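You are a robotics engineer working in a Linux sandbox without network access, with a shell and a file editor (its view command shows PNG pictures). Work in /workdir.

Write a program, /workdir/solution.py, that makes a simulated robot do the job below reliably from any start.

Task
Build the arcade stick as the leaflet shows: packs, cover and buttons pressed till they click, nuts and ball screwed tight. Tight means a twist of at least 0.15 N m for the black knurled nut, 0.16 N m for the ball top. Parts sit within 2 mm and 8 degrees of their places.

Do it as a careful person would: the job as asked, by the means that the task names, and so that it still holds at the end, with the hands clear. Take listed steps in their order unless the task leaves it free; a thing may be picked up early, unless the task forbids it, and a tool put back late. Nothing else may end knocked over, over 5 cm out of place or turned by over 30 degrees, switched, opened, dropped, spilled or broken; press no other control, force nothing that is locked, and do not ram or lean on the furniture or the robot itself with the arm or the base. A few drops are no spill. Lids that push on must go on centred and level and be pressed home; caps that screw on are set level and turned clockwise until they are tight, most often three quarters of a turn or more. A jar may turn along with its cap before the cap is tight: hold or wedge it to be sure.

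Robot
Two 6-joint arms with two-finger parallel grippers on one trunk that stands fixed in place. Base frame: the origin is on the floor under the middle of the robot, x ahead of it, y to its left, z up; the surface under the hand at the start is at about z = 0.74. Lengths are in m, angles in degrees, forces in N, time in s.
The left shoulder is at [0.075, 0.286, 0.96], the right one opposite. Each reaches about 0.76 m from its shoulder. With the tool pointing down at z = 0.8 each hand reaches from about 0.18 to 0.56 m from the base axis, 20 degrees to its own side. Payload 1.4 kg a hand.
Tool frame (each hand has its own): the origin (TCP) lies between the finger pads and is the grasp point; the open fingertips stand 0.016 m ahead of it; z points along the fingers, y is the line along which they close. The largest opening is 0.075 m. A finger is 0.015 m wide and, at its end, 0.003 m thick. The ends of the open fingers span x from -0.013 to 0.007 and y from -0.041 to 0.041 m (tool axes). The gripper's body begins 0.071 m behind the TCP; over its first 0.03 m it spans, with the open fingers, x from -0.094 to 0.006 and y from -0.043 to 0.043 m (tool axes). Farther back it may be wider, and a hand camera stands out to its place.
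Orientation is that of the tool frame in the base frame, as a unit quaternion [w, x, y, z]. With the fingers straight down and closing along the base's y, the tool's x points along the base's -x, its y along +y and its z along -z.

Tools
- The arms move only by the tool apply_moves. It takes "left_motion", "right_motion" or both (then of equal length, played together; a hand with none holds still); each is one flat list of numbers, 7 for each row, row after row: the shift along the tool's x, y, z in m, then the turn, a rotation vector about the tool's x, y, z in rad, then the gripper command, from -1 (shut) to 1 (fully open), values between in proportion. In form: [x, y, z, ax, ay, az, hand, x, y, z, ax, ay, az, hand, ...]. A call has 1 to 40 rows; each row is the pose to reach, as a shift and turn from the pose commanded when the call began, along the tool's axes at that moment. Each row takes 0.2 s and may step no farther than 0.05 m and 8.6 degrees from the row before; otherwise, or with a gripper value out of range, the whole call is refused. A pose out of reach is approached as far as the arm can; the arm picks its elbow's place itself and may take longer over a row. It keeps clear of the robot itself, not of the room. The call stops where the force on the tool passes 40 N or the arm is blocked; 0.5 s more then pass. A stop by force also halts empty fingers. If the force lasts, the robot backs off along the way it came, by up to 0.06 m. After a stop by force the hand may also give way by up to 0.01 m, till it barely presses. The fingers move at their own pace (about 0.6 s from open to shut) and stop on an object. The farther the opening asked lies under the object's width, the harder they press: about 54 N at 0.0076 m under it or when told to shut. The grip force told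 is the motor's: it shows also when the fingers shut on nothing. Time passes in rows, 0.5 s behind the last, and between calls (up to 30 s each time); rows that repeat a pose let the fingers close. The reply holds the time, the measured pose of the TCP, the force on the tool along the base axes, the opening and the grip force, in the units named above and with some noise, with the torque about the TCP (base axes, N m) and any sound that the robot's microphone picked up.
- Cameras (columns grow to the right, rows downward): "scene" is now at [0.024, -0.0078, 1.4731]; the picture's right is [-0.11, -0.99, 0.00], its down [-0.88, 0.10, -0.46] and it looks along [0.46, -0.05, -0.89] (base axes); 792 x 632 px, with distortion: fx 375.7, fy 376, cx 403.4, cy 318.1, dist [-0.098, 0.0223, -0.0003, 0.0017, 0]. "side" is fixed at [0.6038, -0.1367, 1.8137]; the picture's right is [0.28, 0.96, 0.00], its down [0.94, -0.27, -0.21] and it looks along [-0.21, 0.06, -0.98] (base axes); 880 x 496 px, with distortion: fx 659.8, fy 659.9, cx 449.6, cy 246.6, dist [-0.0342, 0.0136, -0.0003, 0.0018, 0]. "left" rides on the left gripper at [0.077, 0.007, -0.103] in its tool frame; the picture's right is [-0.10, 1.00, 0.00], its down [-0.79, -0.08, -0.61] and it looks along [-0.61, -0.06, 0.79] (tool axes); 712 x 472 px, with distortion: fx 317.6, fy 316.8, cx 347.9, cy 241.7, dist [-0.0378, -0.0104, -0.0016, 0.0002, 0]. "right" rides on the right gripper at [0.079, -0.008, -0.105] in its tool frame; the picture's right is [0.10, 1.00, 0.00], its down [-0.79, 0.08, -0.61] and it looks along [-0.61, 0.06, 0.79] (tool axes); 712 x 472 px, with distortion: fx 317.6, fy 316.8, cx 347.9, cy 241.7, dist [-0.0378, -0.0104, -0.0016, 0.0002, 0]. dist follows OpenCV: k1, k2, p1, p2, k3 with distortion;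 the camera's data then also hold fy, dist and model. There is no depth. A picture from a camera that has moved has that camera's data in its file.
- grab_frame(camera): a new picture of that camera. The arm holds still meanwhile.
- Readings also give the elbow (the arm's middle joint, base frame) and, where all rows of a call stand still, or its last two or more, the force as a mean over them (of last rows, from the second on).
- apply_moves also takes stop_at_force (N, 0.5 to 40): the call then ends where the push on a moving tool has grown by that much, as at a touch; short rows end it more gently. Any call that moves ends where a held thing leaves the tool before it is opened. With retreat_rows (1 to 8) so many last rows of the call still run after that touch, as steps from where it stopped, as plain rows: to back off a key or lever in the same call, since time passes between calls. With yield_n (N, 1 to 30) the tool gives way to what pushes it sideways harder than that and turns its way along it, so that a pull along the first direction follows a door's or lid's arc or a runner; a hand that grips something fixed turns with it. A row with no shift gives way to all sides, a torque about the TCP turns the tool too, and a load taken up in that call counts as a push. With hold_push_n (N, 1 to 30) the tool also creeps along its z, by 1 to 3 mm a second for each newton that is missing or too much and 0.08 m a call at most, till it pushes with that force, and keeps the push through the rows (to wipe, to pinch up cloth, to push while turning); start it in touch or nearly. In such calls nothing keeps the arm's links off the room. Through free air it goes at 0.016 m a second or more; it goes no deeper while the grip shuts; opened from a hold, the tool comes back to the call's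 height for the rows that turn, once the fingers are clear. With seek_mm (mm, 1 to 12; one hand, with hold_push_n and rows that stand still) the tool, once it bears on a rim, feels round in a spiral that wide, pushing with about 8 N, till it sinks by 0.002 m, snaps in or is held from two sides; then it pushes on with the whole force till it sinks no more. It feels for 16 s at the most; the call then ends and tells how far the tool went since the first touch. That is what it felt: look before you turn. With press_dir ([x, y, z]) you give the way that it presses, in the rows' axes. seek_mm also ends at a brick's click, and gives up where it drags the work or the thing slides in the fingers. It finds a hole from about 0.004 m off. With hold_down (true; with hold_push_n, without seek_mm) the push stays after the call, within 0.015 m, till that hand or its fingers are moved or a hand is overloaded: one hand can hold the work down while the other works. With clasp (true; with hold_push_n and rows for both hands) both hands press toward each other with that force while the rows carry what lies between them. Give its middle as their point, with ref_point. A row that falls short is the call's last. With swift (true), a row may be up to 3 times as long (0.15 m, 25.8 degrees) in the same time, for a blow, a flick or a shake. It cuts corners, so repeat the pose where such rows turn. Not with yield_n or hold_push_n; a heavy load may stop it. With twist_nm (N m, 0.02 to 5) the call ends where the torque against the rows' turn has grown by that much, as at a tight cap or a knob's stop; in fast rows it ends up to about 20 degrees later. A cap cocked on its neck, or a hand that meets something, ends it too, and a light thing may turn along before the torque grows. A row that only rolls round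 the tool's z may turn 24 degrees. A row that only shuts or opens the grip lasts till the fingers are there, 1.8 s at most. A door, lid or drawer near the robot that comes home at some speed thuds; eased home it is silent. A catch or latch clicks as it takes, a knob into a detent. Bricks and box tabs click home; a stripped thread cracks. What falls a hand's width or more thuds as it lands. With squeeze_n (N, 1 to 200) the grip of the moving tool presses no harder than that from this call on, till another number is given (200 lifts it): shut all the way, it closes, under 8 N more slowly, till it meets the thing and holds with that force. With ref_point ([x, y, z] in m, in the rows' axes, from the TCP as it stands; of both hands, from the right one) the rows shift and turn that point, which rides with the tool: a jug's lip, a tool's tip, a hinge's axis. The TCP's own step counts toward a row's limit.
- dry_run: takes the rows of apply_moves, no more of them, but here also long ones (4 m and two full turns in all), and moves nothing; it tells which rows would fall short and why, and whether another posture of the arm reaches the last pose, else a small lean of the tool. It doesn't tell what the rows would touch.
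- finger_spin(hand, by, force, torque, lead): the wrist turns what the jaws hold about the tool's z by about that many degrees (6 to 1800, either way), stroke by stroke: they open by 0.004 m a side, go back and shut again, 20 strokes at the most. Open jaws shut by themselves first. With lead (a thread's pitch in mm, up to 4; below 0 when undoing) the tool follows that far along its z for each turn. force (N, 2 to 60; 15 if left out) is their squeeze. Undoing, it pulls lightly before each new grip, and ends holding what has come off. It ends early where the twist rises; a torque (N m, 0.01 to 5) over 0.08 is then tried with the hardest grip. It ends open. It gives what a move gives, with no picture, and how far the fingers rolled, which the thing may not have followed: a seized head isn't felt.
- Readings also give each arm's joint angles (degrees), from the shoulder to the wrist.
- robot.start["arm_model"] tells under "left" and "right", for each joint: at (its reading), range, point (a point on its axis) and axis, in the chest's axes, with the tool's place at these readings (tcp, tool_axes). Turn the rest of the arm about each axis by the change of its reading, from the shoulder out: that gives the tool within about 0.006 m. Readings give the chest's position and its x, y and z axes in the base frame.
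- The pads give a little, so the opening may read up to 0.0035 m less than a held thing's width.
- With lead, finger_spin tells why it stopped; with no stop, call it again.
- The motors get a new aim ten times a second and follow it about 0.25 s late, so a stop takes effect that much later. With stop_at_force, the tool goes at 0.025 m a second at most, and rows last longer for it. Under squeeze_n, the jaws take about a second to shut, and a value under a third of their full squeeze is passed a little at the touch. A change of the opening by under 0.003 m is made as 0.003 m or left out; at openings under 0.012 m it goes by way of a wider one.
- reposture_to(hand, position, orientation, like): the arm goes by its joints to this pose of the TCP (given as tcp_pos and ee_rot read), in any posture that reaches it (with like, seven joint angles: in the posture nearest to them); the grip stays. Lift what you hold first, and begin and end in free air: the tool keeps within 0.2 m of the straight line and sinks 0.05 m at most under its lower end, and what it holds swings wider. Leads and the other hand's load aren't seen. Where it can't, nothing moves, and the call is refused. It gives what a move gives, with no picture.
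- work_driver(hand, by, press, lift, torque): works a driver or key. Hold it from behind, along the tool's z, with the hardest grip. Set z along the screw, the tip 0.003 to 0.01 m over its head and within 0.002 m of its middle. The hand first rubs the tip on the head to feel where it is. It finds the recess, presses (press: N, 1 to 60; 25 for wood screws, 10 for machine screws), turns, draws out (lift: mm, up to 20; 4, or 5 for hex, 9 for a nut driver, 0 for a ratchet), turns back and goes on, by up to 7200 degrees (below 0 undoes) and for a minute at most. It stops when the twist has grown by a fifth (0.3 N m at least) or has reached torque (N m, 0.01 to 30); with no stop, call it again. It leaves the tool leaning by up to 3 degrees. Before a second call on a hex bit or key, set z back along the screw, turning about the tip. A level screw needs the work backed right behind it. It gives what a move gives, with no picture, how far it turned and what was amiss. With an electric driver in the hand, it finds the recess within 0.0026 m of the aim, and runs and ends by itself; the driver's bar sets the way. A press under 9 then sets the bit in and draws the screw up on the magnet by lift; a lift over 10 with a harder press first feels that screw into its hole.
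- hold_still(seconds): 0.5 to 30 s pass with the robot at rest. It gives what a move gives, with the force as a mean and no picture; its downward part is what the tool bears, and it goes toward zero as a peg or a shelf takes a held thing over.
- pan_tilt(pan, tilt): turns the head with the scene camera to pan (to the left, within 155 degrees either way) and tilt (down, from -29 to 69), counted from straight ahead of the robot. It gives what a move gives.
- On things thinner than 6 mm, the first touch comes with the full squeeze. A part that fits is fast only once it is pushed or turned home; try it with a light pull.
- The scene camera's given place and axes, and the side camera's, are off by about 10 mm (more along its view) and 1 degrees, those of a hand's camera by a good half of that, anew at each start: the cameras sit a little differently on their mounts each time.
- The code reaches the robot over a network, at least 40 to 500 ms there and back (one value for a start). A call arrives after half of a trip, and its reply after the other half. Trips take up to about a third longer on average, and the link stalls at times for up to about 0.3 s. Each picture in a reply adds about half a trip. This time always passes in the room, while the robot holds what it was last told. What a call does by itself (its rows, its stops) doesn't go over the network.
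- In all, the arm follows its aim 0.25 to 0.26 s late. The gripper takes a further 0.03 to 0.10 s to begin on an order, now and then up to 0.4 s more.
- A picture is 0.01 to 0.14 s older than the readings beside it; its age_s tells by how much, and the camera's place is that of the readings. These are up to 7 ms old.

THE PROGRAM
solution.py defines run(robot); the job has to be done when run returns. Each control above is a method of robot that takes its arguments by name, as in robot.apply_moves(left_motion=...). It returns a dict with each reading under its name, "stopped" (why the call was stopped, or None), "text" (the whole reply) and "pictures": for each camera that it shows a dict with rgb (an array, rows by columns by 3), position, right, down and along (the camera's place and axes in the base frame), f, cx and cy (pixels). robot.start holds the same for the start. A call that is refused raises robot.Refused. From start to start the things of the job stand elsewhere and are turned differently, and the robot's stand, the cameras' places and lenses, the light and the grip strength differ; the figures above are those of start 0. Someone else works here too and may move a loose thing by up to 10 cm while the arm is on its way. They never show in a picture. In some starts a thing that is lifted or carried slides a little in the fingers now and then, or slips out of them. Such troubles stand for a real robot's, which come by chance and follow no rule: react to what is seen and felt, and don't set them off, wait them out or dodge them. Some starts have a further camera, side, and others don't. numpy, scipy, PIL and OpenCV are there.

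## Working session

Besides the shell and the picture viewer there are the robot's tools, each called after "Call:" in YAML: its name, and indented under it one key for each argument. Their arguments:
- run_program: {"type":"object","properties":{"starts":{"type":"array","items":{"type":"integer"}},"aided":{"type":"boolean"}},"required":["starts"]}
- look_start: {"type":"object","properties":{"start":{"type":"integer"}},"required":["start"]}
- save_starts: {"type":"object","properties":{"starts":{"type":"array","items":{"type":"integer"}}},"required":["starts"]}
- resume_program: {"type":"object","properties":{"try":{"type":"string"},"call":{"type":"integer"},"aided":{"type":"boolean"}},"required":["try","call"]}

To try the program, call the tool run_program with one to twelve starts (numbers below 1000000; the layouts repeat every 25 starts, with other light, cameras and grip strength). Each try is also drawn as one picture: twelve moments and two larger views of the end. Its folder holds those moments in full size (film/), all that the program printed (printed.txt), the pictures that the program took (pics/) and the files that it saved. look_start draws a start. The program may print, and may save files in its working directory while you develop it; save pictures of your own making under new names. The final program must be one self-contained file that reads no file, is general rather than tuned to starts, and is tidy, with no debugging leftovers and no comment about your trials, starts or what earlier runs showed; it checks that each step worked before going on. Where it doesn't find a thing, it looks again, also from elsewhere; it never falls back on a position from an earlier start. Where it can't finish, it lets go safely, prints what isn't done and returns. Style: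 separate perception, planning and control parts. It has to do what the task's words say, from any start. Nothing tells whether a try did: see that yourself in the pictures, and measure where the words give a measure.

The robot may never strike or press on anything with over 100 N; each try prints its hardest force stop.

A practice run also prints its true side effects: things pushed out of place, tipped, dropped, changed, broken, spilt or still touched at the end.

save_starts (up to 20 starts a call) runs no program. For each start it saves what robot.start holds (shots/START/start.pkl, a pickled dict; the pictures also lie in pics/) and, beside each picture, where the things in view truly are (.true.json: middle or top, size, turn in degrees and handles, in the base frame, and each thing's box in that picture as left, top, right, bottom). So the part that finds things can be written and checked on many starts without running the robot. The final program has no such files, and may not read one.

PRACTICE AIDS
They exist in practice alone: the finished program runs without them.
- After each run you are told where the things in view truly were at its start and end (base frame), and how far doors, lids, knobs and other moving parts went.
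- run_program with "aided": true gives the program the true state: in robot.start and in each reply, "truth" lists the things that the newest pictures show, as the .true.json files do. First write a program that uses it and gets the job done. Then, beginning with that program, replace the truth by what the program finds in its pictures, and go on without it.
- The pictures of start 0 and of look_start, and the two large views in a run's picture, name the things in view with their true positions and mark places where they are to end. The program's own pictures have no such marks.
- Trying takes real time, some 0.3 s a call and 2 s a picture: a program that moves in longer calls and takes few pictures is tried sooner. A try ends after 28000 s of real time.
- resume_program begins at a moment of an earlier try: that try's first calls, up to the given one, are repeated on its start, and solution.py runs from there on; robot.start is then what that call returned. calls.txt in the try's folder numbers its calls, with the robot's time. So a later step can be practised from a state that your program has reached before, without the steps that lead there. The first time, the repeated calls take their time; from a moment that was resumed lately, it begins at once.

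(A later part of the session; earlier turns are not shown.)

```bash
cd /workdir; ls; wc -l src/*; cat src/a_geometry.py src/b_arm.py src/c_shapes.py
```

```text
dev
pics
runs
shots
solution.py
src
start0
v
   140 src/a_geometry.py
    74 src/b_arm.py
   145 src/c_shapes.py
   221 src/d_things.py
   195 src/e_pictures.py
   149 src/f_calibration.py
   136 src/g_world.py
   318 src/h_parts.py
   351 src/i_planning.py
   333 src/j_control.py
   179 src/k_scout.py
   222 src/l_job.py
  2463 total
"""Builds the arcade stick that the leaflet shows.

The file has five parts: geometry and models, perception, planning, control, and the job itself.
Lengths are in metres and angles in degrees. A pose is a 4 x 4 matrix; most helpers take stacks of them.
"""
import copy
import itertools
from collections import Counter
from dataclasses import dataclass, field

import cv2
import numpy as np
from scipy.optimize import linear_sum_assignment
from scipy.spatial.transform import Rotation

cv2.setNumThreads(1)

# ======================================================================================================================
# Geometry
# ======================================================================================================================

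MM = 1e-3
DEG = np.pi / 180
X, Y, Z = np.eye(3)


def norm(v):
    return np.linalg.norm(v, axis=-1)


def unit(v):
    v = np.asarray(v, float)
    return v / np.maximum(norm(v), 1e-12)[..., None]


def dot(a, b):
    return (a * b).sum(-1)


def angle_between(a, b):
    return np.arccos(np.clip(dot(unit(a), unit(b)), -1, 1)) / DEG


def pose(rotation=np.eye(3), place=(0, 0, 0)):
    rotation, place = np.asarray(rotation, float), np.asarray(place, float)
    result = np.zeros(np.broadcast_shapes(rotation.shape[:-2], place.shape[:-1]) + (4, 4))
    result[..., :3, :3], result[..., :3, 3], result[..., 3, 3] = rotation, place, 1
    return result


def shift(x=0.0, y=0.0, z=0.0):
    return pose(place=np.stack(np.broadcast_arrays(x, y, z), -1))


def rotation_of(vector):
    vector = np.array(vector, float)
    return Rotation.from_rotvec(vector.reshape(-1, 3)).as_matrix().reshape(vector.shape[:-1] + (3, 3))


def turn(axis, degrees):
    return pose(rotation_of(np.asarray(degrees, float)[..., None] * DEG * axis))


def twist(step):
    """The pose of a shift and a rotation vector."""
    step = np.asarray(step, float)
    return pose(rotation_of(step[..., 3:]), step[..., :3])


def untwist(frame):
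    vector = Rotation.from_matrix(frame[..., :3, :3].reshape(-1, 3, 3)).as_rotvec()
    return np.concatenate([place_of(frame), vector.reshape(frame.shape[:-2] + (3,))], -1)


def place_of(frame):
    return frame[..., :3, 3]


def axis_of(frame, index=2):
    return frame[..., :3, index]


def inverse(frame):
    rotation = np.swapaxes(frame[..., :3, :3], -1, -2)
    return pose(rotation, -(rotation @ frame[..., :3, 3:])[..., 0])


def swing(frame, vectors):
    return np.asarray(vectors, float) @ np.swapaxes(frame[..., :3, :3], -1, -2)


def carry(frame, points):
    return swing(frame, points) + (place_of(frame) if frame.ndim == 2 else place_of(frame)[..., None, :])


def moved(frame, offset):
    return pose(place=offset) @ frame


def about(point, rotation):
    return pose(place=point) @ rotation @ pose(place=-np.asarray(point))


def swing_onto(start, end):
    """The shortest turn that takes one direction to another."""
    normal = np.cross(start, end)
    normal = np.where(norm(normal)[..., None] < 1e-9, np.cross(start, [0.48, 0.6, 0.64]), normal)
    return turn(unit(normal), angle_between(start, end))


def between(first, second, shares):
    step = untwist(inverse(first) @ second)
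    return first @ twist(np.multiply.outer(shares, step))


def gap(first, second):
    """Distance and angle between two poses."""
    step = untwist(inverse(first) @ second)
    return norm(step[..., :3]), norm(step[..., 3:]) / DEG


def grid(*ranges):
    return np.stack(np.meshgrid(*ranges, indexing="ij"), -1).reshape(-1, len(ranges))


def products(first, second):
    return (first.reshape(-1, 1, 4, 4) @ second.reshape(1, -1, 4, 4)).reshape(-1, 4, 4)


def circle(count):
    angles = np.arange(count) * 2 * np.pi / count
    return np.stack([np.cos(angles), np.sin(angles)], -1)


def spread_directions(count):
    """Directions that cover a sphere evenly, from straight down to straight up."""
    heights, angles = np.linspace(-1, 1, count), np.arange(count) * np.pi * (3 - np.sqrt(5))
    return np.c_[np.sqrt(1 - heights ** 2)[:, None] * np.c_[np.cos(angles), np.sin(angles)], heights]


# ======================================================================================================================
# Model of the arms
# ======================================================================================================================

SIDES = {"left": 1.0, "right": -1.0}
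JOINT_LIMITS = np.array([[-148, 173], [-88, 118], [2, 175], [-88, 88], [2, 178], [-118, 118]], float)
UPPER_ARM, FOREARM, FOREARM_BEND, WRIST, HAND, FINGER_BEND = 0.264, 0.245, 0.06, 0.074, 0.1663, 0.044
SHOULDER_ARM = 0.02
FULL_OPENING = 0.075
POINTING_DOWN = turn(Y, 180)
LINK_MASSES = np.array([1.2, 1.0, 0.45, 0.35, 0.7])


def shoulder_of(hand):
    return np.array([0.06, 0.3 * SIDES[hand], 0.96])


def tool_pose(place, yaw, pitch=0.0):
    """The fingers point down, leaning away from the hand's camera by `pitch`."""
    return pose(place=place) @ turn(Z, yaw) @ turn(Y, -np.asarray(pitch, float)) @ POINTING_DOWN


def chain(hand, joints):
    """The tool's pose, and a point on each joint's axis and its direction."""
    side, q = SIDES[hand], np.moveaxis(np.asarray(joints, float), -1, 0)
    links = [(shoulder_of(hand), -side * Z, q[0]), (SHOULDER_ARM * X, Y, q[1]), (UPPER_ARM * Z, Y, q[2] - 90),
             (FOREARM * X + FOREARM_BEND * Z, Y, q[3]), (WRIST * X, side * Z, q[4] - 90), (HAND / 2 * X, -side * X, q[5])]
    frame, points, axes = np.eye(4), [], []
    for offset, axis, angle in links:
        frame = frame @ pose(place=offset) @ turn(axis, angle)
        points.append(place_of(frame))
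        axes.append(frame[..., :3, :3] @ axis)
    tool = frame @ shift(HAND / 2) @ turn(Y, 90) @ shift(FINGER_BEND)
    return tool, np.stack(points, -2), np.stack(axes, -2)


def solve_joints(hand, tool):
    """The joint angles that give a pose of the tool; NaN where it is too far away."""
    side, along, across = SIDES[hand], axis_of(tool), axis_of(tool, 0)
    wrist = place_of(tool) - HAND * along - FINGER_BEND * across - shoulder_of(hand)
    heading = np.arctan2(wrist[..., 1], wrist[..., 0])
    outward = np.stack([np.cos(heading), np.sin(heading), 0 * heading], -1)
    sideways = np.cross(Z, outward)
    yaw = np.arcsin(np.clip(dot(along, sideways), -1, 1))
    pitch = np.arctan2(-along[..., 2], dot(along, outward))
    pitch = np.where(pitch < -np.pi / 2, pitch + 2 * np.pi, pitch)
    out, up = dot(wrist, outward) - SHOULDER_ARM - WRIST * np.cos(pitch), wrist[..., 2] + WRIST * np.sin(pitch)
    forearm = np.hypot(FOREARM, FOREARM_BEND)
    cosine = (out ** 2 + up ** 2 - UPPER_ARM ** 2 - forearm ** 2) / (2 * UPPER_ARM * forearm)
    bend = np.arccos(np.where(abs(cosine) <= 1, cosine, np.nan))
    shoulder = np.arctan2(out, up) - np.arctan2(forearm * np.sin(bend), UPPER_ARM + forearm * np.cos(bend))
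    elbow = bend + np.arctan2(FOREARM_BEND, FOREARM)
    unrolled = -np.sin(pitch)[..., None] * outward - np.cos(pitch)[..., None] * Z
    roll = np.arctan2(dot(np.cross(unrolled, across), along), dot(unrolled, across))
    return np.stack([-side * heading, shoulder, elbow, pitch - shoulder - elbow + np.pi / 2,
                     np.pi / 2 + side * yaw, -side * roll], -1) / DEG


def jacobian(hand, joints):
    """Shift and turn of the tool (rows) for a radian of each joint (columns)."""
    tool, points, axes = chain(hand, joints)
    return np.swapaxes(np.concatenate([np.cross(axes, place_of(tool)[..., None, :] - points), axes], -1), -1, -2)


def gravity_torques(hand, joints):
    tool, points, axes = chain(hand, joints)
    gripper = place_of(tool @ shift(-0.03, 0, -0.095))
    centres = np.stack([points[..., 1:3, :].mean(-2), points[..., 2:4, :].mean(-2), points[..., 4, :],
                        points[..., 5, :], gripper], -2)
    moments = np.cross(centres[..., None, :, :] - points[..., None, :], -9.81 * LINK_MASSES[:, None] * Z)
    borne = np.arange(1, 6) >= np.arange(6)[:, None]
    return (dot(moments, axes[..., None, :]) * borne).sum(-1)


# ======================================================================================================================
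# Shapes
# ======================================================================================================================

BRIGHT = np.ones(3) / 3
SMOOTH, CREASE, MARK = range(3)
EDGE = np.dtype([("point", float, 3), ("tangent", float, 3), ("outward", float, 3), ("faces", float, (2, 3)),
                 ("tint", float, 3), ("sort", int), ("piece", int)])


def edge_samples(starts, ends, spacing, **fields):
    """Points along straight edges, each with the fields of its edge."""
    starts, ends = np.reshape(starts, (-1, 3)), np.reshape(ends, (-1, 3))
    counts = np.maximum(1, np.round(norm(ends - starts) / spacing)).astype(int)
    edges = np.zeros(len(starts), EDGE)
    edges["point"], edges["tangent"], edges["piece"] = starts, ends - starts, -1
    for name, value in fields.items():
        edges[name] = value
    edges = np.repeat(edges, counts)
    edges["point"] += edges["tangent"] * np.concatenate([(np.arange(n) + 0.5) / n for n in counts])[:, None]
    edges["tangent"] = unit(edges["tangent"])
    return edges


def rectangle(half_x, half_y):
    return np.array([[1, 1], [-1, 1], [-1, -1], [1, -1]]) * [half_x, half_y]


def level(outline, z):
    return np.c_[outline, np.full(len(outline), z)] * MM


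def mark(outline, z, tint, facing=1, spacing=3):
    """The border of a hole or label (mm) on a level face. `tint` weighs the colours that are stronger inside it."""
    starts = level(outline, z)
    ends = np.roll(starts, -1, 0)
    return edge_samples(starts, ends, spacing * MM, outward=unit(np.cross(ends - starts, Z)), faces=facing * Z,
                        tint=tint, sort=MARK)


class Piece:
    """A convex solid, given as level outlines from the bottom up."""

    def __init__(self, rings, is_round):
        self.rings, self.is_round = np.array(rings), is_round
        self.corners = self.rings.reshape(-1, 3)
        self.following = np.roll(self.rings, -1, 1)
        self.walls = unit(np.cross((self.following - self.rings)[:-1], np.diff(self.rings, axis=0)))
        self.normals = np.vstack([self.walls.reshape(-1, 3), Z, -Z])
        self.offsets = (self.corners @ self.normals.T).max(0)
        self.middle = (self.corners.max(0) + self.corners.min(0)) / 2
        self.half = np.ptp(self.corners, axis=0) / 2

    def edges(self, spacing):
        cap = np.broadcast_to(Z, self.walls[:1].shape)
        tiers = np.concatenate([-cap, self.walls, cap])
        starts = np.concatenate([self.rings, self.rings[:-1]])
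        ends = np.concatenate([self.following, self.rings[1:]])
        faces = np.concatenate([np.stack([tiers[:-1], tiers[1:]], -2),
                                np.stack([np.roll(self.walls, 1, 1), self.walls], -2)]).reshape(-1, 2, 3)
        sort = np.where(angle_between(faces[:, 0], faces[:, 1]) > 50, CREASE, SMOOTH)
        return edge_samples(starts, ends, spacing, faces=faces, outward=unit(faces.sum(1)), sort=sort)

    def crossing(self, eyes, points):
        """Whether each line of sight meets the solid, and at what share of the way to its point."""
        rate = (points - eyes) @ self.normals.T
        share = (self.offsets - 0.1 * MM - eyes @ self.normals.T) / np.where(abs(rate) < 1e-9, 1e-9, rate)
        enters, leaves = np.where(rate < 0, share, -np.inf).max(-1), np.where(rate > 0, share, np.inf).min(-1)
        return enters < leaves, enters

    def distance(self, points):
        """From the box or cylinder round the solid; below zero inside it."""
        points = abs(points - self.middle)
        if self.is_round:
            beyond = np.stack([np.hypot(points[..., 0], points[..., 1]), points[..., 2]], -1) - self.half[1:]
        else:
            beyond = points - self.half
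        return norm(np.maximum(beyond, 0)) + np.minimum(beyond.max(-1), 0)


class Globe(Piece):
    def distance(self, points):
        return norm(points) - norm(self.corners).max()


def lathe(*profile, sort=Piece):
    """A turned piece, from pairs of radius and height in mm."""
    return sort([level(circle(32) * radius, z) for radius, z in profile], True)


def ball(radius, foot):
    angles = np.linspace(np.arccos(-foot / radius), 174 * DEG, 14)
    return lathe(*zip(radius * np.sin(angles), -radius * np.cos(angles)), sort=Globe)


def rod(radius, bottom, top):
    return lathe((radius, bottom), (radius, top))


def block(length, width, bottom, top, at=(0, 0)):
    return Piece([level(rectangle(length / 2, width / 2) + at, z) for z in (bottom, top)], False)


class Shape:
    """Convex pieces and marks, with the edges that a camera can see of them."""

    def __init__(self, pieces, marks=(), tint=(0, 0, 0), spacing=3):
        self.pieces, self.tint = list(pieces), np.array(tint, float)
        edges = [piece.edges(spacing * MM) for piece in self.pieces]
        for index, own in enumerate(edges):
            own["piece"] = index
        self.edges = np.concatenate(edges + list(marks))
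        self.corners = np.vstack([piece.corners for piece in self.pieces] or [self.edges["point"]])
        self.radius = norm(self.corners).max()

    def untinted(self):
        shape = copy.copy(self)
        shape.tint = np.zeros(3)
        return shape

    def seen_from(self, eye):
        """The edges in view. Those of the outline take the shape's tint."""
        facing = dot(self.edges["faces"], (eye - self.edges["point"])[:, None]) > 0
        facing |= ~self.edges["faces"].any(-1)
        outline = facing[:, 0] != facing[:, 1]
        chosen = outline | (facing[:, 0] & (self.edges["sort"] != SMOOTH))
        edges, outline = self.edges[chosen], outline[chosen]
        hidden = np.zeros(len(edges), bool)
        for index, piece in enumerate(self.pieces if len(self.pieces) > 1 else ()):
            meets, share = piece.crossing(eye, edges["point"])
            meets &= edges["piece"] != index
            hidden |= meets & (share < 0.999)
            outline &= ~meets
        edges["tint"][outline] = self.tint
        edges["sort"][outline] = MARK
        return edges[~hidden]

    def distance(self, points):
        return np.min([piece.distance(points) for piece in self.pieces], 0)

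    def depth(self, frame):
        """How far the shape reaches below its origin when it is turned like `frame`."""
        return -(frame[..., 2, :3] @ self.corners.T).min(-1)
```

```bash
cd /workdir; cat src/d_things.py src/e_pictures.py
```

```text
# ======================================================================================================================
# The hand and the things of the job (dimensions in mm)
# ======================================================================================================================

TABLE_TOP, MAT_TOP, WASHER_STAND_TOP, CASE_TOP = 0.740, 0.748, 0.7567, 0.798
FINGERTIP = 16 * MM
FINGER_RIDGE = np.array([[4.95, 2.79, 16.2], [5.09, 7.62, -11.25], [5.6, 22.1, -47.35]]) * MM
FINGER_BACK = np.array([[4.93, 0.06, 15.95], [-5.99, 0.1, 16.0], [-18.61, 0.08, 1.85], [-41.5, 1.57, -24.0]]) * MM


def finger_outline(opening):
    """The edges of the dark fingers that stand out against the room in the hand's own camera."""
    edges = []
    for side, (line, outward) in itertools.product((1, -1), ((FINGER_RIDGE, Y), (FINGER_BACK, -Y))):
        line = (line + opening / 2 * Y) * [1, side, 1]
        edges.append(edge_samples(line[:-1], line[1:], 2.5 * MM, outward=side * outward, tint=-BRIGHT, sort=MARK))
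    return Shape([], edges)


def hand_hulls(opening):
    """Convex pieces that cover the fingers and the gripper's body in the hand's own camera."""
    sections = [[(x, y, z) for x in (front, back) for y in (-0.3, thick)] for front, back, thick, z in
                ((5.3, -6.5, 3.1, 16.5), (5.5, -30, 7.9, -11), (9, -75, 30, -64))]
    fingers = [(np.vstack(sections[i:i + 2]) * MM + opening / 2 * Y) * [1, side, 1] for i in (0, 1) for side in (1, -1)]
    return fingers + [block(110, 130, -85, -58, at=(-43, 0)).corners]


def finger_spheres():
    """Spheres (x, y, z, radius) that fill the finger whose pad lies in the plane y = 0."""
    spheres = []
    for z in (14.6, 11, 6, 0, -7, -15, -25, -37, -50, -62):
        radius = np.interp(z, (-53, -11, 16), (24.7, 7.6, 2.8)) / 2
        front, back = 6 - radius, np.interp(z, (-62, -41, 2, 16), (-82, -57, -19, -6.5)) + radius
        spheres += [(x, radius, z, radius) for x in np.linspace(back, front, int((front - back) / (radius + 2.5)) + 2)]
    return np.array(spheres) * MM


FINGER_SPHERES = finger_spheres()
BODY_SPHERES = np.array([(x, y, -88, 21) for x in (-79, -56, -33, -10) for y in (-33, -11, 11, 33)]
                        + [(-44, 0, -125, 44), (-44, 0, -175, 47), (-44, 0, -235, 52), (15, 0, -120, 17),
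                           (45, 0, -115, 17), (78, 0, -104, 28)]) * MM


def hand_spheres(opening):
    finger = FINGER_SPHERES + [0, opening / 2, 0, 0]
    return np.vstack([finger, finger * [1, -1, 1, 1], BODY_SPHERES])


LARGE_HOLES = [(-4, -8), (10, -45), (10, -82), (4, -119), (-42, -8), (-28, -45), (-28, -82), (-34, -119)]
SMALL_HOLES = [(62, -45), (62, -82), (62, -119)]
BATTERY_BAY, ENCODER_BAY, COVER_PLACE, LEVER_HOLE = (62, 103), (62, 48), (62, 76.5), (-28, 92)
STUDS = [(14, 92), (-70, 92)]

CASE_HOLES = ([circle(24) * 15 + at for at in LARGE_HOLES] + [circle(24) * 12 + at for at in SMALL_HOLES]
              + [rectangle(21.6, 21.6) + LEVER_HOLE, rectangle(14.5, 24.5) + BATTERY_BAY, rectangle(14.5, 21.5) + ENCODER_BAY])
CASE_STRIPE, CASE_RIM = rectangle(2.1, 72) + (-75.8, -57.5), rectangle(95, 150)
CASE_FACE = Shape([], [*[mark(hole, 0, -BRIGHT, spacing=5) for hole in CASE_HOLES],
                       mark(CASE_STRIPE, 0, -Y, spacing=8), mark(CASE_RIM, 0, BRIGHT, spacing=8)])
CASE_BODY = Shape([block(190, 300, -50, 0)])
CASE_STUDS = Shape([block(5, 5, 0, 12, at) for at in STUDS])
CASE_RAILS = [rectangle(20, 3) + (62, y) for y in (20, 133)]

# The bench, in the frame that the case has at first: the mat's and the table's outlines and what stands on them.
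CASE_AREA, MAT_AREA, TABLE_AREA = np.array([[[-95, -150], [95, 150]], [[-176, -370], [124, 370]],
                                            [[-201, -555], [330, 485]]]) * MM
MAT = Shape([block(300, 740, -58, -50, (-26, 0))], tint=-BRIGHT, spacing=10)
TABLE = Shape([block(546, 1300, -100, -58, (72, -165))], spacing=100)
PEGS = Shape([block(6, 6, -50, -41, (-64, y)) for y in (195, 315)])
STAND_FOOT, STAND_PIN, STAND_POSE = Shape([rod(10, -50, -41.5)]), Shape([rod(5.5, -41.5, -37.5)]), shift(-0.064, 0.255)
CARD = Shape([block(12, 86, -50, -4, (120, 325))])
LEAFLET, LEAFLET_POSE = Shape([block(60, 424, -10, 305, (25, 0))], spacing=100), shift(0.135, 0, -0.05) @ turn(Y, 33)
LEAFLET_SIDES = Shape([], [edge_samples(level(rectangle(0, 212)[1:3], 5), level(rectangle(0, 212)[1:3], 90), 6 * MM,
                                        outward=[Y, -Y], tint=BRIGHT, sort=MARK)])
CHEST = Shape([block(320, 860, 800, 856), block(120, 120, 856, 1500)], spacing=100)
SHOULDER, PARKED_ARM = Shape([rod(58, -100, 70)], spacing=100), Shape([rod(75, -80, 300)], spacing=100)
WHOLE_HAND = Shape([block(205, 125, -320, -60, (4, 0)), block(85, 95, -60, 16, (-32, 0))], spacing=100)


ANY_LEAN = np.arange(0, 360, 7.5)
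CORNER_FIRST = np.add.outer([0, 90, 180, 270], np.arange(22.5, 68, 3.75)).ravel()


def pinch(bite, leans):
    """Poses of the tool whose fingertips pass the origin by `bite` mm, turned from pointing up by `leans`."""
    return turn(Y, leans) @ shift(0.3 * bite * MM, 0, bite * MM - FINGERTIP)


def pinches(height, bite, width, closings=np.eye(4), cost=0.0, leans=ANY_LEAN):
    """Grasps that shut on a point of a part's axis."""
    frames = shift(z=height * MM) @ products(closings, pinch(bite, leans))
    return [(frame, width * MM, cost) for frame in frames]


class Kind:
    """A sort of part: its shape, how it may be grasped, the spins that leave it as it was, and how it can rest."""

    def __init__(self, name, colour, shape, grasps, spins, rests, label=None, flips=np.eye(4)):
        self.name, self.colour, self.label, self.shape, self.rests = name, colour, label, shape, rests
        self.shape_over_case = shape.untinted() if colour == "white" else shape
        self.period, self.is_round = 360 / spins, spins > 2
        self.spins = products(flips, turn(Z, np.arange(spins) * self.period))
        frames, widths, costs = map(np.array, zip(*grasps))
        free = np.ones(len(frames), bool)
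        for width in np.unique(widths):
            spheres, chosen = hand_spheres(width + 2 * MM), widths == width
            free[chosen] = (shape.distance(carry(frames[chosen], spheres[:, :3])) - spheres[:, 3]).min(1) > 0
        self.grasps, self.widths, self.costs = frames[free], widths[free], costs[free]

    def turn_between(self, first, second):
        return gap(first @ self.spins, second)[1].min()


UPRIGHT, ON_END, ON_SIDE, UPSIDE_DOWN = np.eye(4), turn(Y, 90), turn(X, 90), turn(X, 180)
BOTH_WAYS, CROSSWISE, FLATWISE = turn(Z, [0, 180]), turn(Z, [90, 270]), turn(X, [90, 270])
TINTS = {name: np.array(tint) / 2 for name, tint in dict(
    red=(1, -0.6, -0.4), orange=(0.8, 0, -0.8), yellow=(0.45, 0.45, -0.9), green=(-0.7, 1, -0.3),
    blue=(-0.8, 0, 0.8), purple=(0.25, -0.9, 0.65), white=2 * BRIGHT).items()}


def button(colour, hole):
    pieces = [lathe((hole - 1.5, -14.5), (hole - 0.35, -12.6), (hole - 0.35, 6.5)), rod(hole + 1.45, 6.5, 9.6),
              lathe((hole - 2.7, 9.6), (hole - 2.7, 12.6), (0.7 * hole - 2, 13.9), (2, 14.5))]
    grasps = pinches(8, 4, 2 * hole + 3) + pinches(8, 7, 2 * hole + 3, cost=-0.3)
    return Kind(f"{colour} button", colour, Shape(pieces, tint=TINTS[colour]), grasps, 24, [UPRIGHT, turn(Y, 85), UPSIDE_DOWN])


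def pack(name, length, colour, stripe):
    shape = Shape([block(length - 0.3, 27.5, -9, 8.8)], [mark(rectangle(4, 11) + (length / 2 - 6.2, 0), 8.8, TINTS[stripe])],
                  TINTS[colour])
    grasps = (pinches(5, 3, 28, BOTH_WAYS) + pinches(5, 3, length, CROSSWISE, 0.5) + pinches(0, 4, 28, BOTH_WAYS, 0.5)
              + pinches(0, 4, length, CROSSWISE, 1) + pinches(0, 4, 18, FLATWISE, 1)
              + pinches(7.5, 1.5, length, CROSSWISE, 1, CORNER_FIRST))
    return Kind(name, colour, shape, grasps, 1, [UPRIGHT, ON_SIDE, inverse(ON_SIDE), UPSIDE_DOWN], stripe)


def bore(radius, z, facing=1):
    return mark(circle(16) * radius, z, -BRIGHT, facing)


BALL_RADIUS = 17.5
BATTERY = pack("battery pack", 48, "blue", "red")
ENCODER = pack("encoder", 42, "purple", "white")
COVER = Kind("bay cover", "black", Shape([block(120.6, 41.8, -7, 6.9)], spacing=4),
             [grasp for x in (0, -22, 22, -44, 44) for grasp in pinches(2, 4, 42, shift(x * MM), (x / 40) ** 2)], 2, [UPRIGHT])
LEVER = Kind("lever unit", "grey",
             Shape([block(40, 40, -34.5, -8), block(104, 54, -8, -6), rod(4.55, -6, 25.3), rod(2.6, 25.3, 34.3)],
                   [mark(circle(12) * 3 + (x, 0), -6, -BRIGHT) for x in (-42, 42)], spacing=4),
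             pinches(15, 9, 9, turn(Z, np.arange(0, 180, 15))), 2, [UPRIGHT])
NUT = Kind("knurled nut", "black",
           Shape([rod(6, -7, -3), lathe((10.2, -3), (10.9, -2), (10.9, 6), (10.2, 7))], [bore(2.5, 7), bore(2.5, -7, -1)]),
           pinches(2, 5, 22) + pinches(2, 3, 22, cost=0.5) + pinches(3, 1.5, 22, cost=1.5, leans=CORNER_FIRST),
           24, [UPRIGHT, ON_END, turn(Y, 42), UPSIDE_DOWN])
SLEEVE = Kind("shaft sleeve", "white", Shape([rod(6.85, -14.5, 14.5)], [bore(4.8, 14.5), bore(4.8, -14.5, -1)], BRIGHT),
              pinches(5, 7, 14) + pinches(0, 4, 14, cost=0.5) + pinches(0, 1.5, 14, cost=1, leans=CORNER_FIRST),
              24, [UPRIGHT, ON_END], flips=turn(X, [0, 180]))
WASHER = Kind("dust washer", "black", Shape([rod(19, -1, 1)], [mark(circle(16) * 7.5, 1, 0 * BRIGHT)]),
              pinches(0, 3.5, 38) + pinches(0, -0.3, 38, cost=3), 24, [UPRIGHT])
BALL = Kind("ball top", "red", Shape([ball(BALL_RADIUS, -17.1)], tint=TINTS["red"]),
            pinches(0, 8, 35) + pinches(0, 8, 35, turn(X, [-40, -20, 20, 40]), 0.7), 24, [UPRIGHT, ON_END])
BUTTONS = {colour: button(colour, 15) for colour in ("red", "yellow", "green", "blue")}
BUTTONS.update({colour: button(colour, 12) for colour in ("white", "orange")})
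SEARCH_ORDER = [(BALL, BUTTONS["red"]), (BATTERY, BUTTONS["blue"]), (ENCODER,), (BUTTONS["green"],), (BUTTONS["yellow"],),
                (BUTTONS["orange"],), (COVER,), (BUTTONS["white"],), (LEVER,), (NUT, WASHER), (SLEEVE,)]
LOOKALIKES = [(BALL, BUTTONS["red"]), (BATTERY, BUTTONS["blue"]), (NUT, WASHER), (SLEEVE, BUTTONS["white"])]


@dataclass
class Snap:
    """A part that is pushed home till it clicks: while it is held, or afterwards with the fingertips."""
    force: float
    while_held: bool = False


@dataclass
class Thread:
    """A part that is screwed on by about `length` degrees, till it withstands `twist` (N m), a good way above tight.

    The fingers take it at `height` on its axis with `bite` (mm). Under `squeeze` they slip before the thread strips.
    """
    length: float
    twist: float
    height: float
    bite: float
    width: float
    squeeze: float


class Step:
    """One part's place on the case, and heights above that place in mm: coming down, the part meets its counterpart at
    `entry` and is safely in below `caught`; the hand aims as low as `lowest`, and lets go at `let_go`. The part may
    arrive tipped up by one of `tilts`."""

    def __init__(self, kind, at, z, entry, caught, lowest, let_go, fastening=None, yaw=0, tilts=(0,)):
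        self.kind, self.fastening, self.tilts = kind, fastening, tilts
        self.seat = shift(at[0] * MM, at[1] * MM, z * MM) @ turn(Z, yaw)
        self.entry, self.caught, self.lowest, self.let_go = entry * MM, caught * MM, lowest * MM, let_go * MM

    def stages(self):
        """The heights through which the part is lowered, with a check at each."""
        top = self.entry + 4 * MM
        return np.linspace(top, self.lowest, int((top - self.lowest) / (11.5 * MM)) + 2)

    def arrivals(self):
        """The poses in which the part may be let go, tipped about its near lower edge."""
        hinge = carry(self.seat, self.kind.shape.corners).min(0)
        return shift(z=self.let_go) @ about(hinge, turn(Y, np.negative(self.tilts))) @ self.seat


LEAFLET_STEPS = [
    Step(BATTERY, BATTERY_BAY, 1, 8, 12, 2, 0, Snap(12, while_held=True), yaw=90),
    Step(ENCODER, ENCODER_BAY, 1, 8, 12, 2, 0, Snap(12, while_held=True), yaw=90),
    Step(COVER, COVER_PLACE, 7, 10, 4.5, -2, 1, Snap(26), yaw=90, tilts=(0, 5, 10, 15)),
    Step(LEVER, LEVER_HOLE, 8, 27, 3.5, -3, 0),
    *[Step(NUT, at, 10, 9, 13, 2, 5, Thread(2200, 0.22, 2, 4, 22, 200)) for at in STUDS],
    Step(SLEEVE, LEVER_HOLE, 17, 40, 23, 10, 10),
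    Step(WASHER, LEVER_HOLE, 4, 29, 20, 7, 7),
    Step(BALL, LEVER_HOLE, 51, 9, 13, 2, 6, Thread(2200, 0.22, 2, 9, 35, 25)),
    *[Step(BUTTONS[colour], at, -6.5, 21, 14, 10, 10, Snap(14)) for colour, at in zip(
        "white orange white red yellow green blue green blue red yellow".split(), SMALL_HOLES + LARGE_HOLES)]]


# ======================================================================================================================
# Perception: pictures and edge fitting
# ======================================================================================================================

LINEAR_LIGHT = ((np.arange(256) / 255.0) ** 2.2).astype(np.float32)
DARK_NOISE = 0.004
CLEAR_EDGE = 0.035


def sample(image, pixels, mode=cv2.INTER_LINEAR, border=cv2.BORDER_REPLICATE):
    pixels = np.asarray(pixels, np.float32)
    flat = pixels.reshape(-1, pixels.shape[-2], 2) if pixels.ndim > 2 else pixels[None]
    if not flat.size:
        return np.zeros(pixels.shape[:-1] + image.shape[2:], image.dtype)
    return cv2.remap(image, flat, None, mode, borderMode=border).reshape(pixels.shape[:-1] + image.shape[2:])


class Picture:
    """One picture, the pose of its camera, and which of its pixels show the scene unhindered."""

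    def __init__(self, data):
        self.rgb = np.ascontiguousarray(data["rgb"], np.uint8)
        axes = np.array([data["right"], data["down"], data["along"]]).T
        self.told = pose(Rotation.from_matrix(axes).as_matrix(), data["position"])
        self.camera = self.told
        self.focal = np.array([data["f"], data.get("fy", data["f"])])
        self.centre = np.array([data["cx"], data["cy"]])
        self.lens = np.array(data.get("dist", np.zeros(5)), float)
        self.light = cv2.GaussianBlur(LINEAR_LIGHT[self.rgb], (0, 0), 0.7)
        self.free = np.zeros(self.rgb.shape[:2], np.uint8)
        self.free[4:-4, 4:-4] = 1

    @property
    def eye(self):
        return place_of(self.camera)

    def project(self, points):
        local = (points - self.eye) @ self.camera[:3, :3]
        flat = np.clip(local[..., :2] / np.maximum(local[..., 2:], 1e-3), -20, 20)
        x, y = np.clip(flat[..., 0], -1.6, 1.6), np.clip(flat[..., 1], -1.6, 1.6)
        square = np.minimum(x * x + y * y, 2.6)
        k1, k2, p1, p2 = self.lens[:4]
        skew = np.stack([2 * p1 * x * y + p2 * (square + 2 * x * x), p1 * (square + 2 * y * y) + 2 * p2 * x * y], -1)
        return (flat * (1 + k1 * square + k2 * square ** 2)[..., None] + skew) * self.focal + self.centre

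    def rays(self, pixels):
        matrix = np.array([[self.focal[0], 0, self.centre[0]], [0, self.focal[1], self.centre[1]], [0, 0, 1]])
        flat = cv2.undistortPointsIter(np.array(pixels, float).reshape(-1, 1, 2), matrix, self.lens, None, None,
                                       (cv2.TERM_CRITERIA_COUNT, 20, 0))[:, 0]
        return unit(swing(self.camera, np.c_[flat, np.ones(len(flat))]))

    def on_level(self, pixels, z):
        rays = self.rays(pixels)
        return self.eye + rays * ((z - self.eye[2]) / np.minimum(rays[:, 2], -0.02))[:, None]

    def pixel_size(self, point):
        return norm(point - self.eye) / self.focal[0]

    def is_free(self, pixels, free=None):
        return sample(self.free if free is None else free, pixels, cv2.INTER_NEAREST, cv2.BORDER_CONSTANT) > 0

    def without(self, hulls, margin=2):
        """The free pixels, less those that the given convex pieces cover."""
        free = self.free.copy()
        for hull in hulls:
            hull = hull[(hull - self.eye) @ axis_of(self.camera) > 0.005]
            if len(hull) > 2:
                outline = cv2.convexHull(np.round(self.project(hull)).astype(np.int32))
                cv2.fillConvexPoly(free, outline, 0)
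                cv2.polylines(free, [outline], True, 0, 2 * margin)
        return free

    def edge_lines(self, shape, frame):
        """The shape's edges in view, their points, their pixels and the outward direction across each."""
        edges = shape.seen_from(carry(inverse(frame), self.eye))
        local = edges["point"] + 0.1 * MM * np.stack([0 * edges["point"], edges["tangent"], edges["outward"]])
        points = carry(frame, local)
        pixels, along, outward = self.project(points)
        across = unit(along - pixels)[:, ::-1] * [1, -1]
        across *= np.where(dot(outward - pixels, across) < 0, -1, 1)[:, None]
        return edges, points[0], pixels, across

    def edge_strength(self, edges, pixels, across, steps):
        """The change of colour at each half-pixel step across each edge, and its contrast of the expected sort."""
        steps = np.r_[steps[0] - [1, 0.5], steps, steps[-1] + [0.5, 1]]
        line, along = pixels[:, None] + steps[:, None] * across[:, None], across[:, None, ::-1] * [1, -1]
        profile = (sample(self.light, line - along) + sample(self.light, line) + sample(self.light, line + along)) / 3
        inside, outside = profile[:, :-4], profile[:, 4:]
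        return norm(inside - outside), contrast_of(inside, outside, edges["tint"][:, None])

    def find_edges(self, edges, pixels, across, reach):
        """How far from each predicted pixel the edge lies, and how clear it is, from 0 to 1."""
        steps = np.arange(-reach - 0.5, reach + 0.51, 0.5)
        strength, contrast = self.edge_strength(edges, pixels, across, steps)
        before, middle, after = strength[:, :-2], strength[:, 1:-1], strength[:, 2:]
        contrast = np.where((middle >= before) & (middle > after), np.maximum(contrast[:, 1:-1], 0), 0)
        best = (np.sqrt(contrast) * np.exp(-(steps[1:-1] / reach) ** 2)).argmax(1)
        rows = np.arange(len(best))
        before, middle, after, contrast = (values[rows, best] for values in (before, middle, after, contrast))
        offsets = steps[best + 1] + np.clip(0.25 * (before - after) / np.minimum(before - 2 * middle + after, -1e-9), -0.5, 0.5)
        return offsets, clearness(contrast)


def contrast_of(inside, outside, tints):
    """The contrast in the sense of each tint; without a tint, in either sense of brightness."""
    fall = np.log((inside + DARK_NOISE) / (outside + DARK_NOISE))
    return np.where(tints.any(-1), dot(fall, tints), abs(fall.mean(-1)))


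def clearness(contrast):
    contrast = np.maximum(contrast - CLEAR_EDGE, 0)
    return contrast / (contrast + 2 * CLEAR_EDGE)


@dataclass
class Fit:
    frame: np.ndarray
    information: np.ndarray
    support: float
    count: int
    evidence: float = 0.0


def offset_of(frame, reference):
    """The shift and the turn, both in the outer axes, that take `reference` to `frame`."""
    return np.concatenate([place_of(frame) - place_of(reference), untwist(frame @ inverse(reference))[..., 3:]], -1)


def nudged(frame, step):
    return pose(rotation_of(step[3:]) @ frame[:3, :3], place_of(frame) + step[:3])


def belief(shifts, turns, axes=np.eye(4)):
    """An information matrix from spreads in mm and degrees along the axes of a frame."""
    spreads = np.r_[np.broadcast_to(shifts, 3) * MM, np.broadcast_to(turns, 3) * DEG]
    both = np.kron(np.eye(2), axes[:3, :3])
    return both @ np.diag(spreads ** -2.0) @ both.T


def fit_pose(shape, views, frame, prior, expected=None, reaches=(5, 3, 2, 2)):
    """Pulls a shape onto the edges in `views`, pairs of a picture and its free pixels, against a prior."""
    expected = frame if expected is None else expected
    for reach in reaches:
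        slopes, misses, clears, outer = [], [], [], []
        for picture, free in views:
            edges, points, pixels, across = picture.edge_lines(shape, frame)
            shown = picture.is_free(pixels, free)
            if shown.sum() < 4:
                continue
            edges, points, pixels, across = edges[shown], points[shown], pixels[shown], across[shown]
            offsets, clear = picture.find_edges(edges, pixels, across, reach)
            slope = dot(picture.project(points + 1e-5 * np.eye(3)[:, None]) - pixels, across).T / 1e-5
            slopes.append(np.c_[slope, np.cross(points - place_of(frame), slope)])
            misses.append(offsets)
            clears.append(clear)
            outer.append((edges["sort"] == MARK) & ((edges["piece"] >= 0) | (not shape.pieces)))
        if not slopes:
            return Fit(frame, np.zeros((6, 6)), 0.0, 0)
        slopes, misses, clears, outer = map(np.concatenate, (slopes, misses, clears, outer))
        worth = np.where(outer, 1, 0.6)
        step, strayed = np.zeros(6), offset_of(frame, expected)
        for tolerance in (reach, reach / 2, reach / 4, reach / 4):
            trust = worth * clears / (1 + ((misses - slopes @ step) / tolerance) ** 2) ** 2 / max(1.0, reach / 3) ** 2
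            information = slopes.T @ (slopes * trust[:, None])
            step = np.linalg.solve(information + prior, slopes.T @ (trust * misses) - prior @ strayed)
        frame = nudged(frame, step)
    agreement = clears * np.exp(-0.5 * ((misses - slopes @ step) / 0.7) ** 2)
    evidence = 0.4 + (agreement - np.where(outer, 0.4, 0.2)).sum() / (outer.sum() + 5)
    return Fit(frame, information, worth @ agreement / worth.sum(), len(misses), evidence)


def best_shift(shape, picture, free, frame, reach, stride=2.0):
    """Slides the shape's edges over the picture; gives the best score and the pose that goes with it."""
    edges, _, pixels, across = picture.edge_lines(shape, frame)
    every = max(1, len(edges) // 70)
    edges, pixels, across = edges[::every], pixels[::every], across[::every]
    steps = np.arange(-(reach // stride), reach // stride + 1) * stride
    shifts = grid(steps, steps)
    places = pixels + shifts[:, None]
    spread = max(1.0, 0.7 * stride) * across
    inside, outside = sample(picture.light, places - spread), sample(picture.light, places + spread)
    contrast = contrast_of(inside, outside, edges["tint"]) * np.where(edges["tint"].any(1), 1, 0.5)
    shown = picture.is_free(places, free)
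    scores = (np.clip(contrast, -0.1, 0.6) * shown).sum(1) / np.maximum(shown.sum(1), 0.5 * len(edges) + 1)
    best = scores.argmax()
    return scores[best], slid(picture, frame, shifts[best])


def slid(picture, frame, pixels):
    """The pose swung round the camera so that it shows that many pixels farther on."""
    origin = picture.project(place_of(frame))
    old, new = picture.rays([origin, origin + pixels])
    return moved(frame, (new - old) * norm(place_of(frame) - picture.eye))
```

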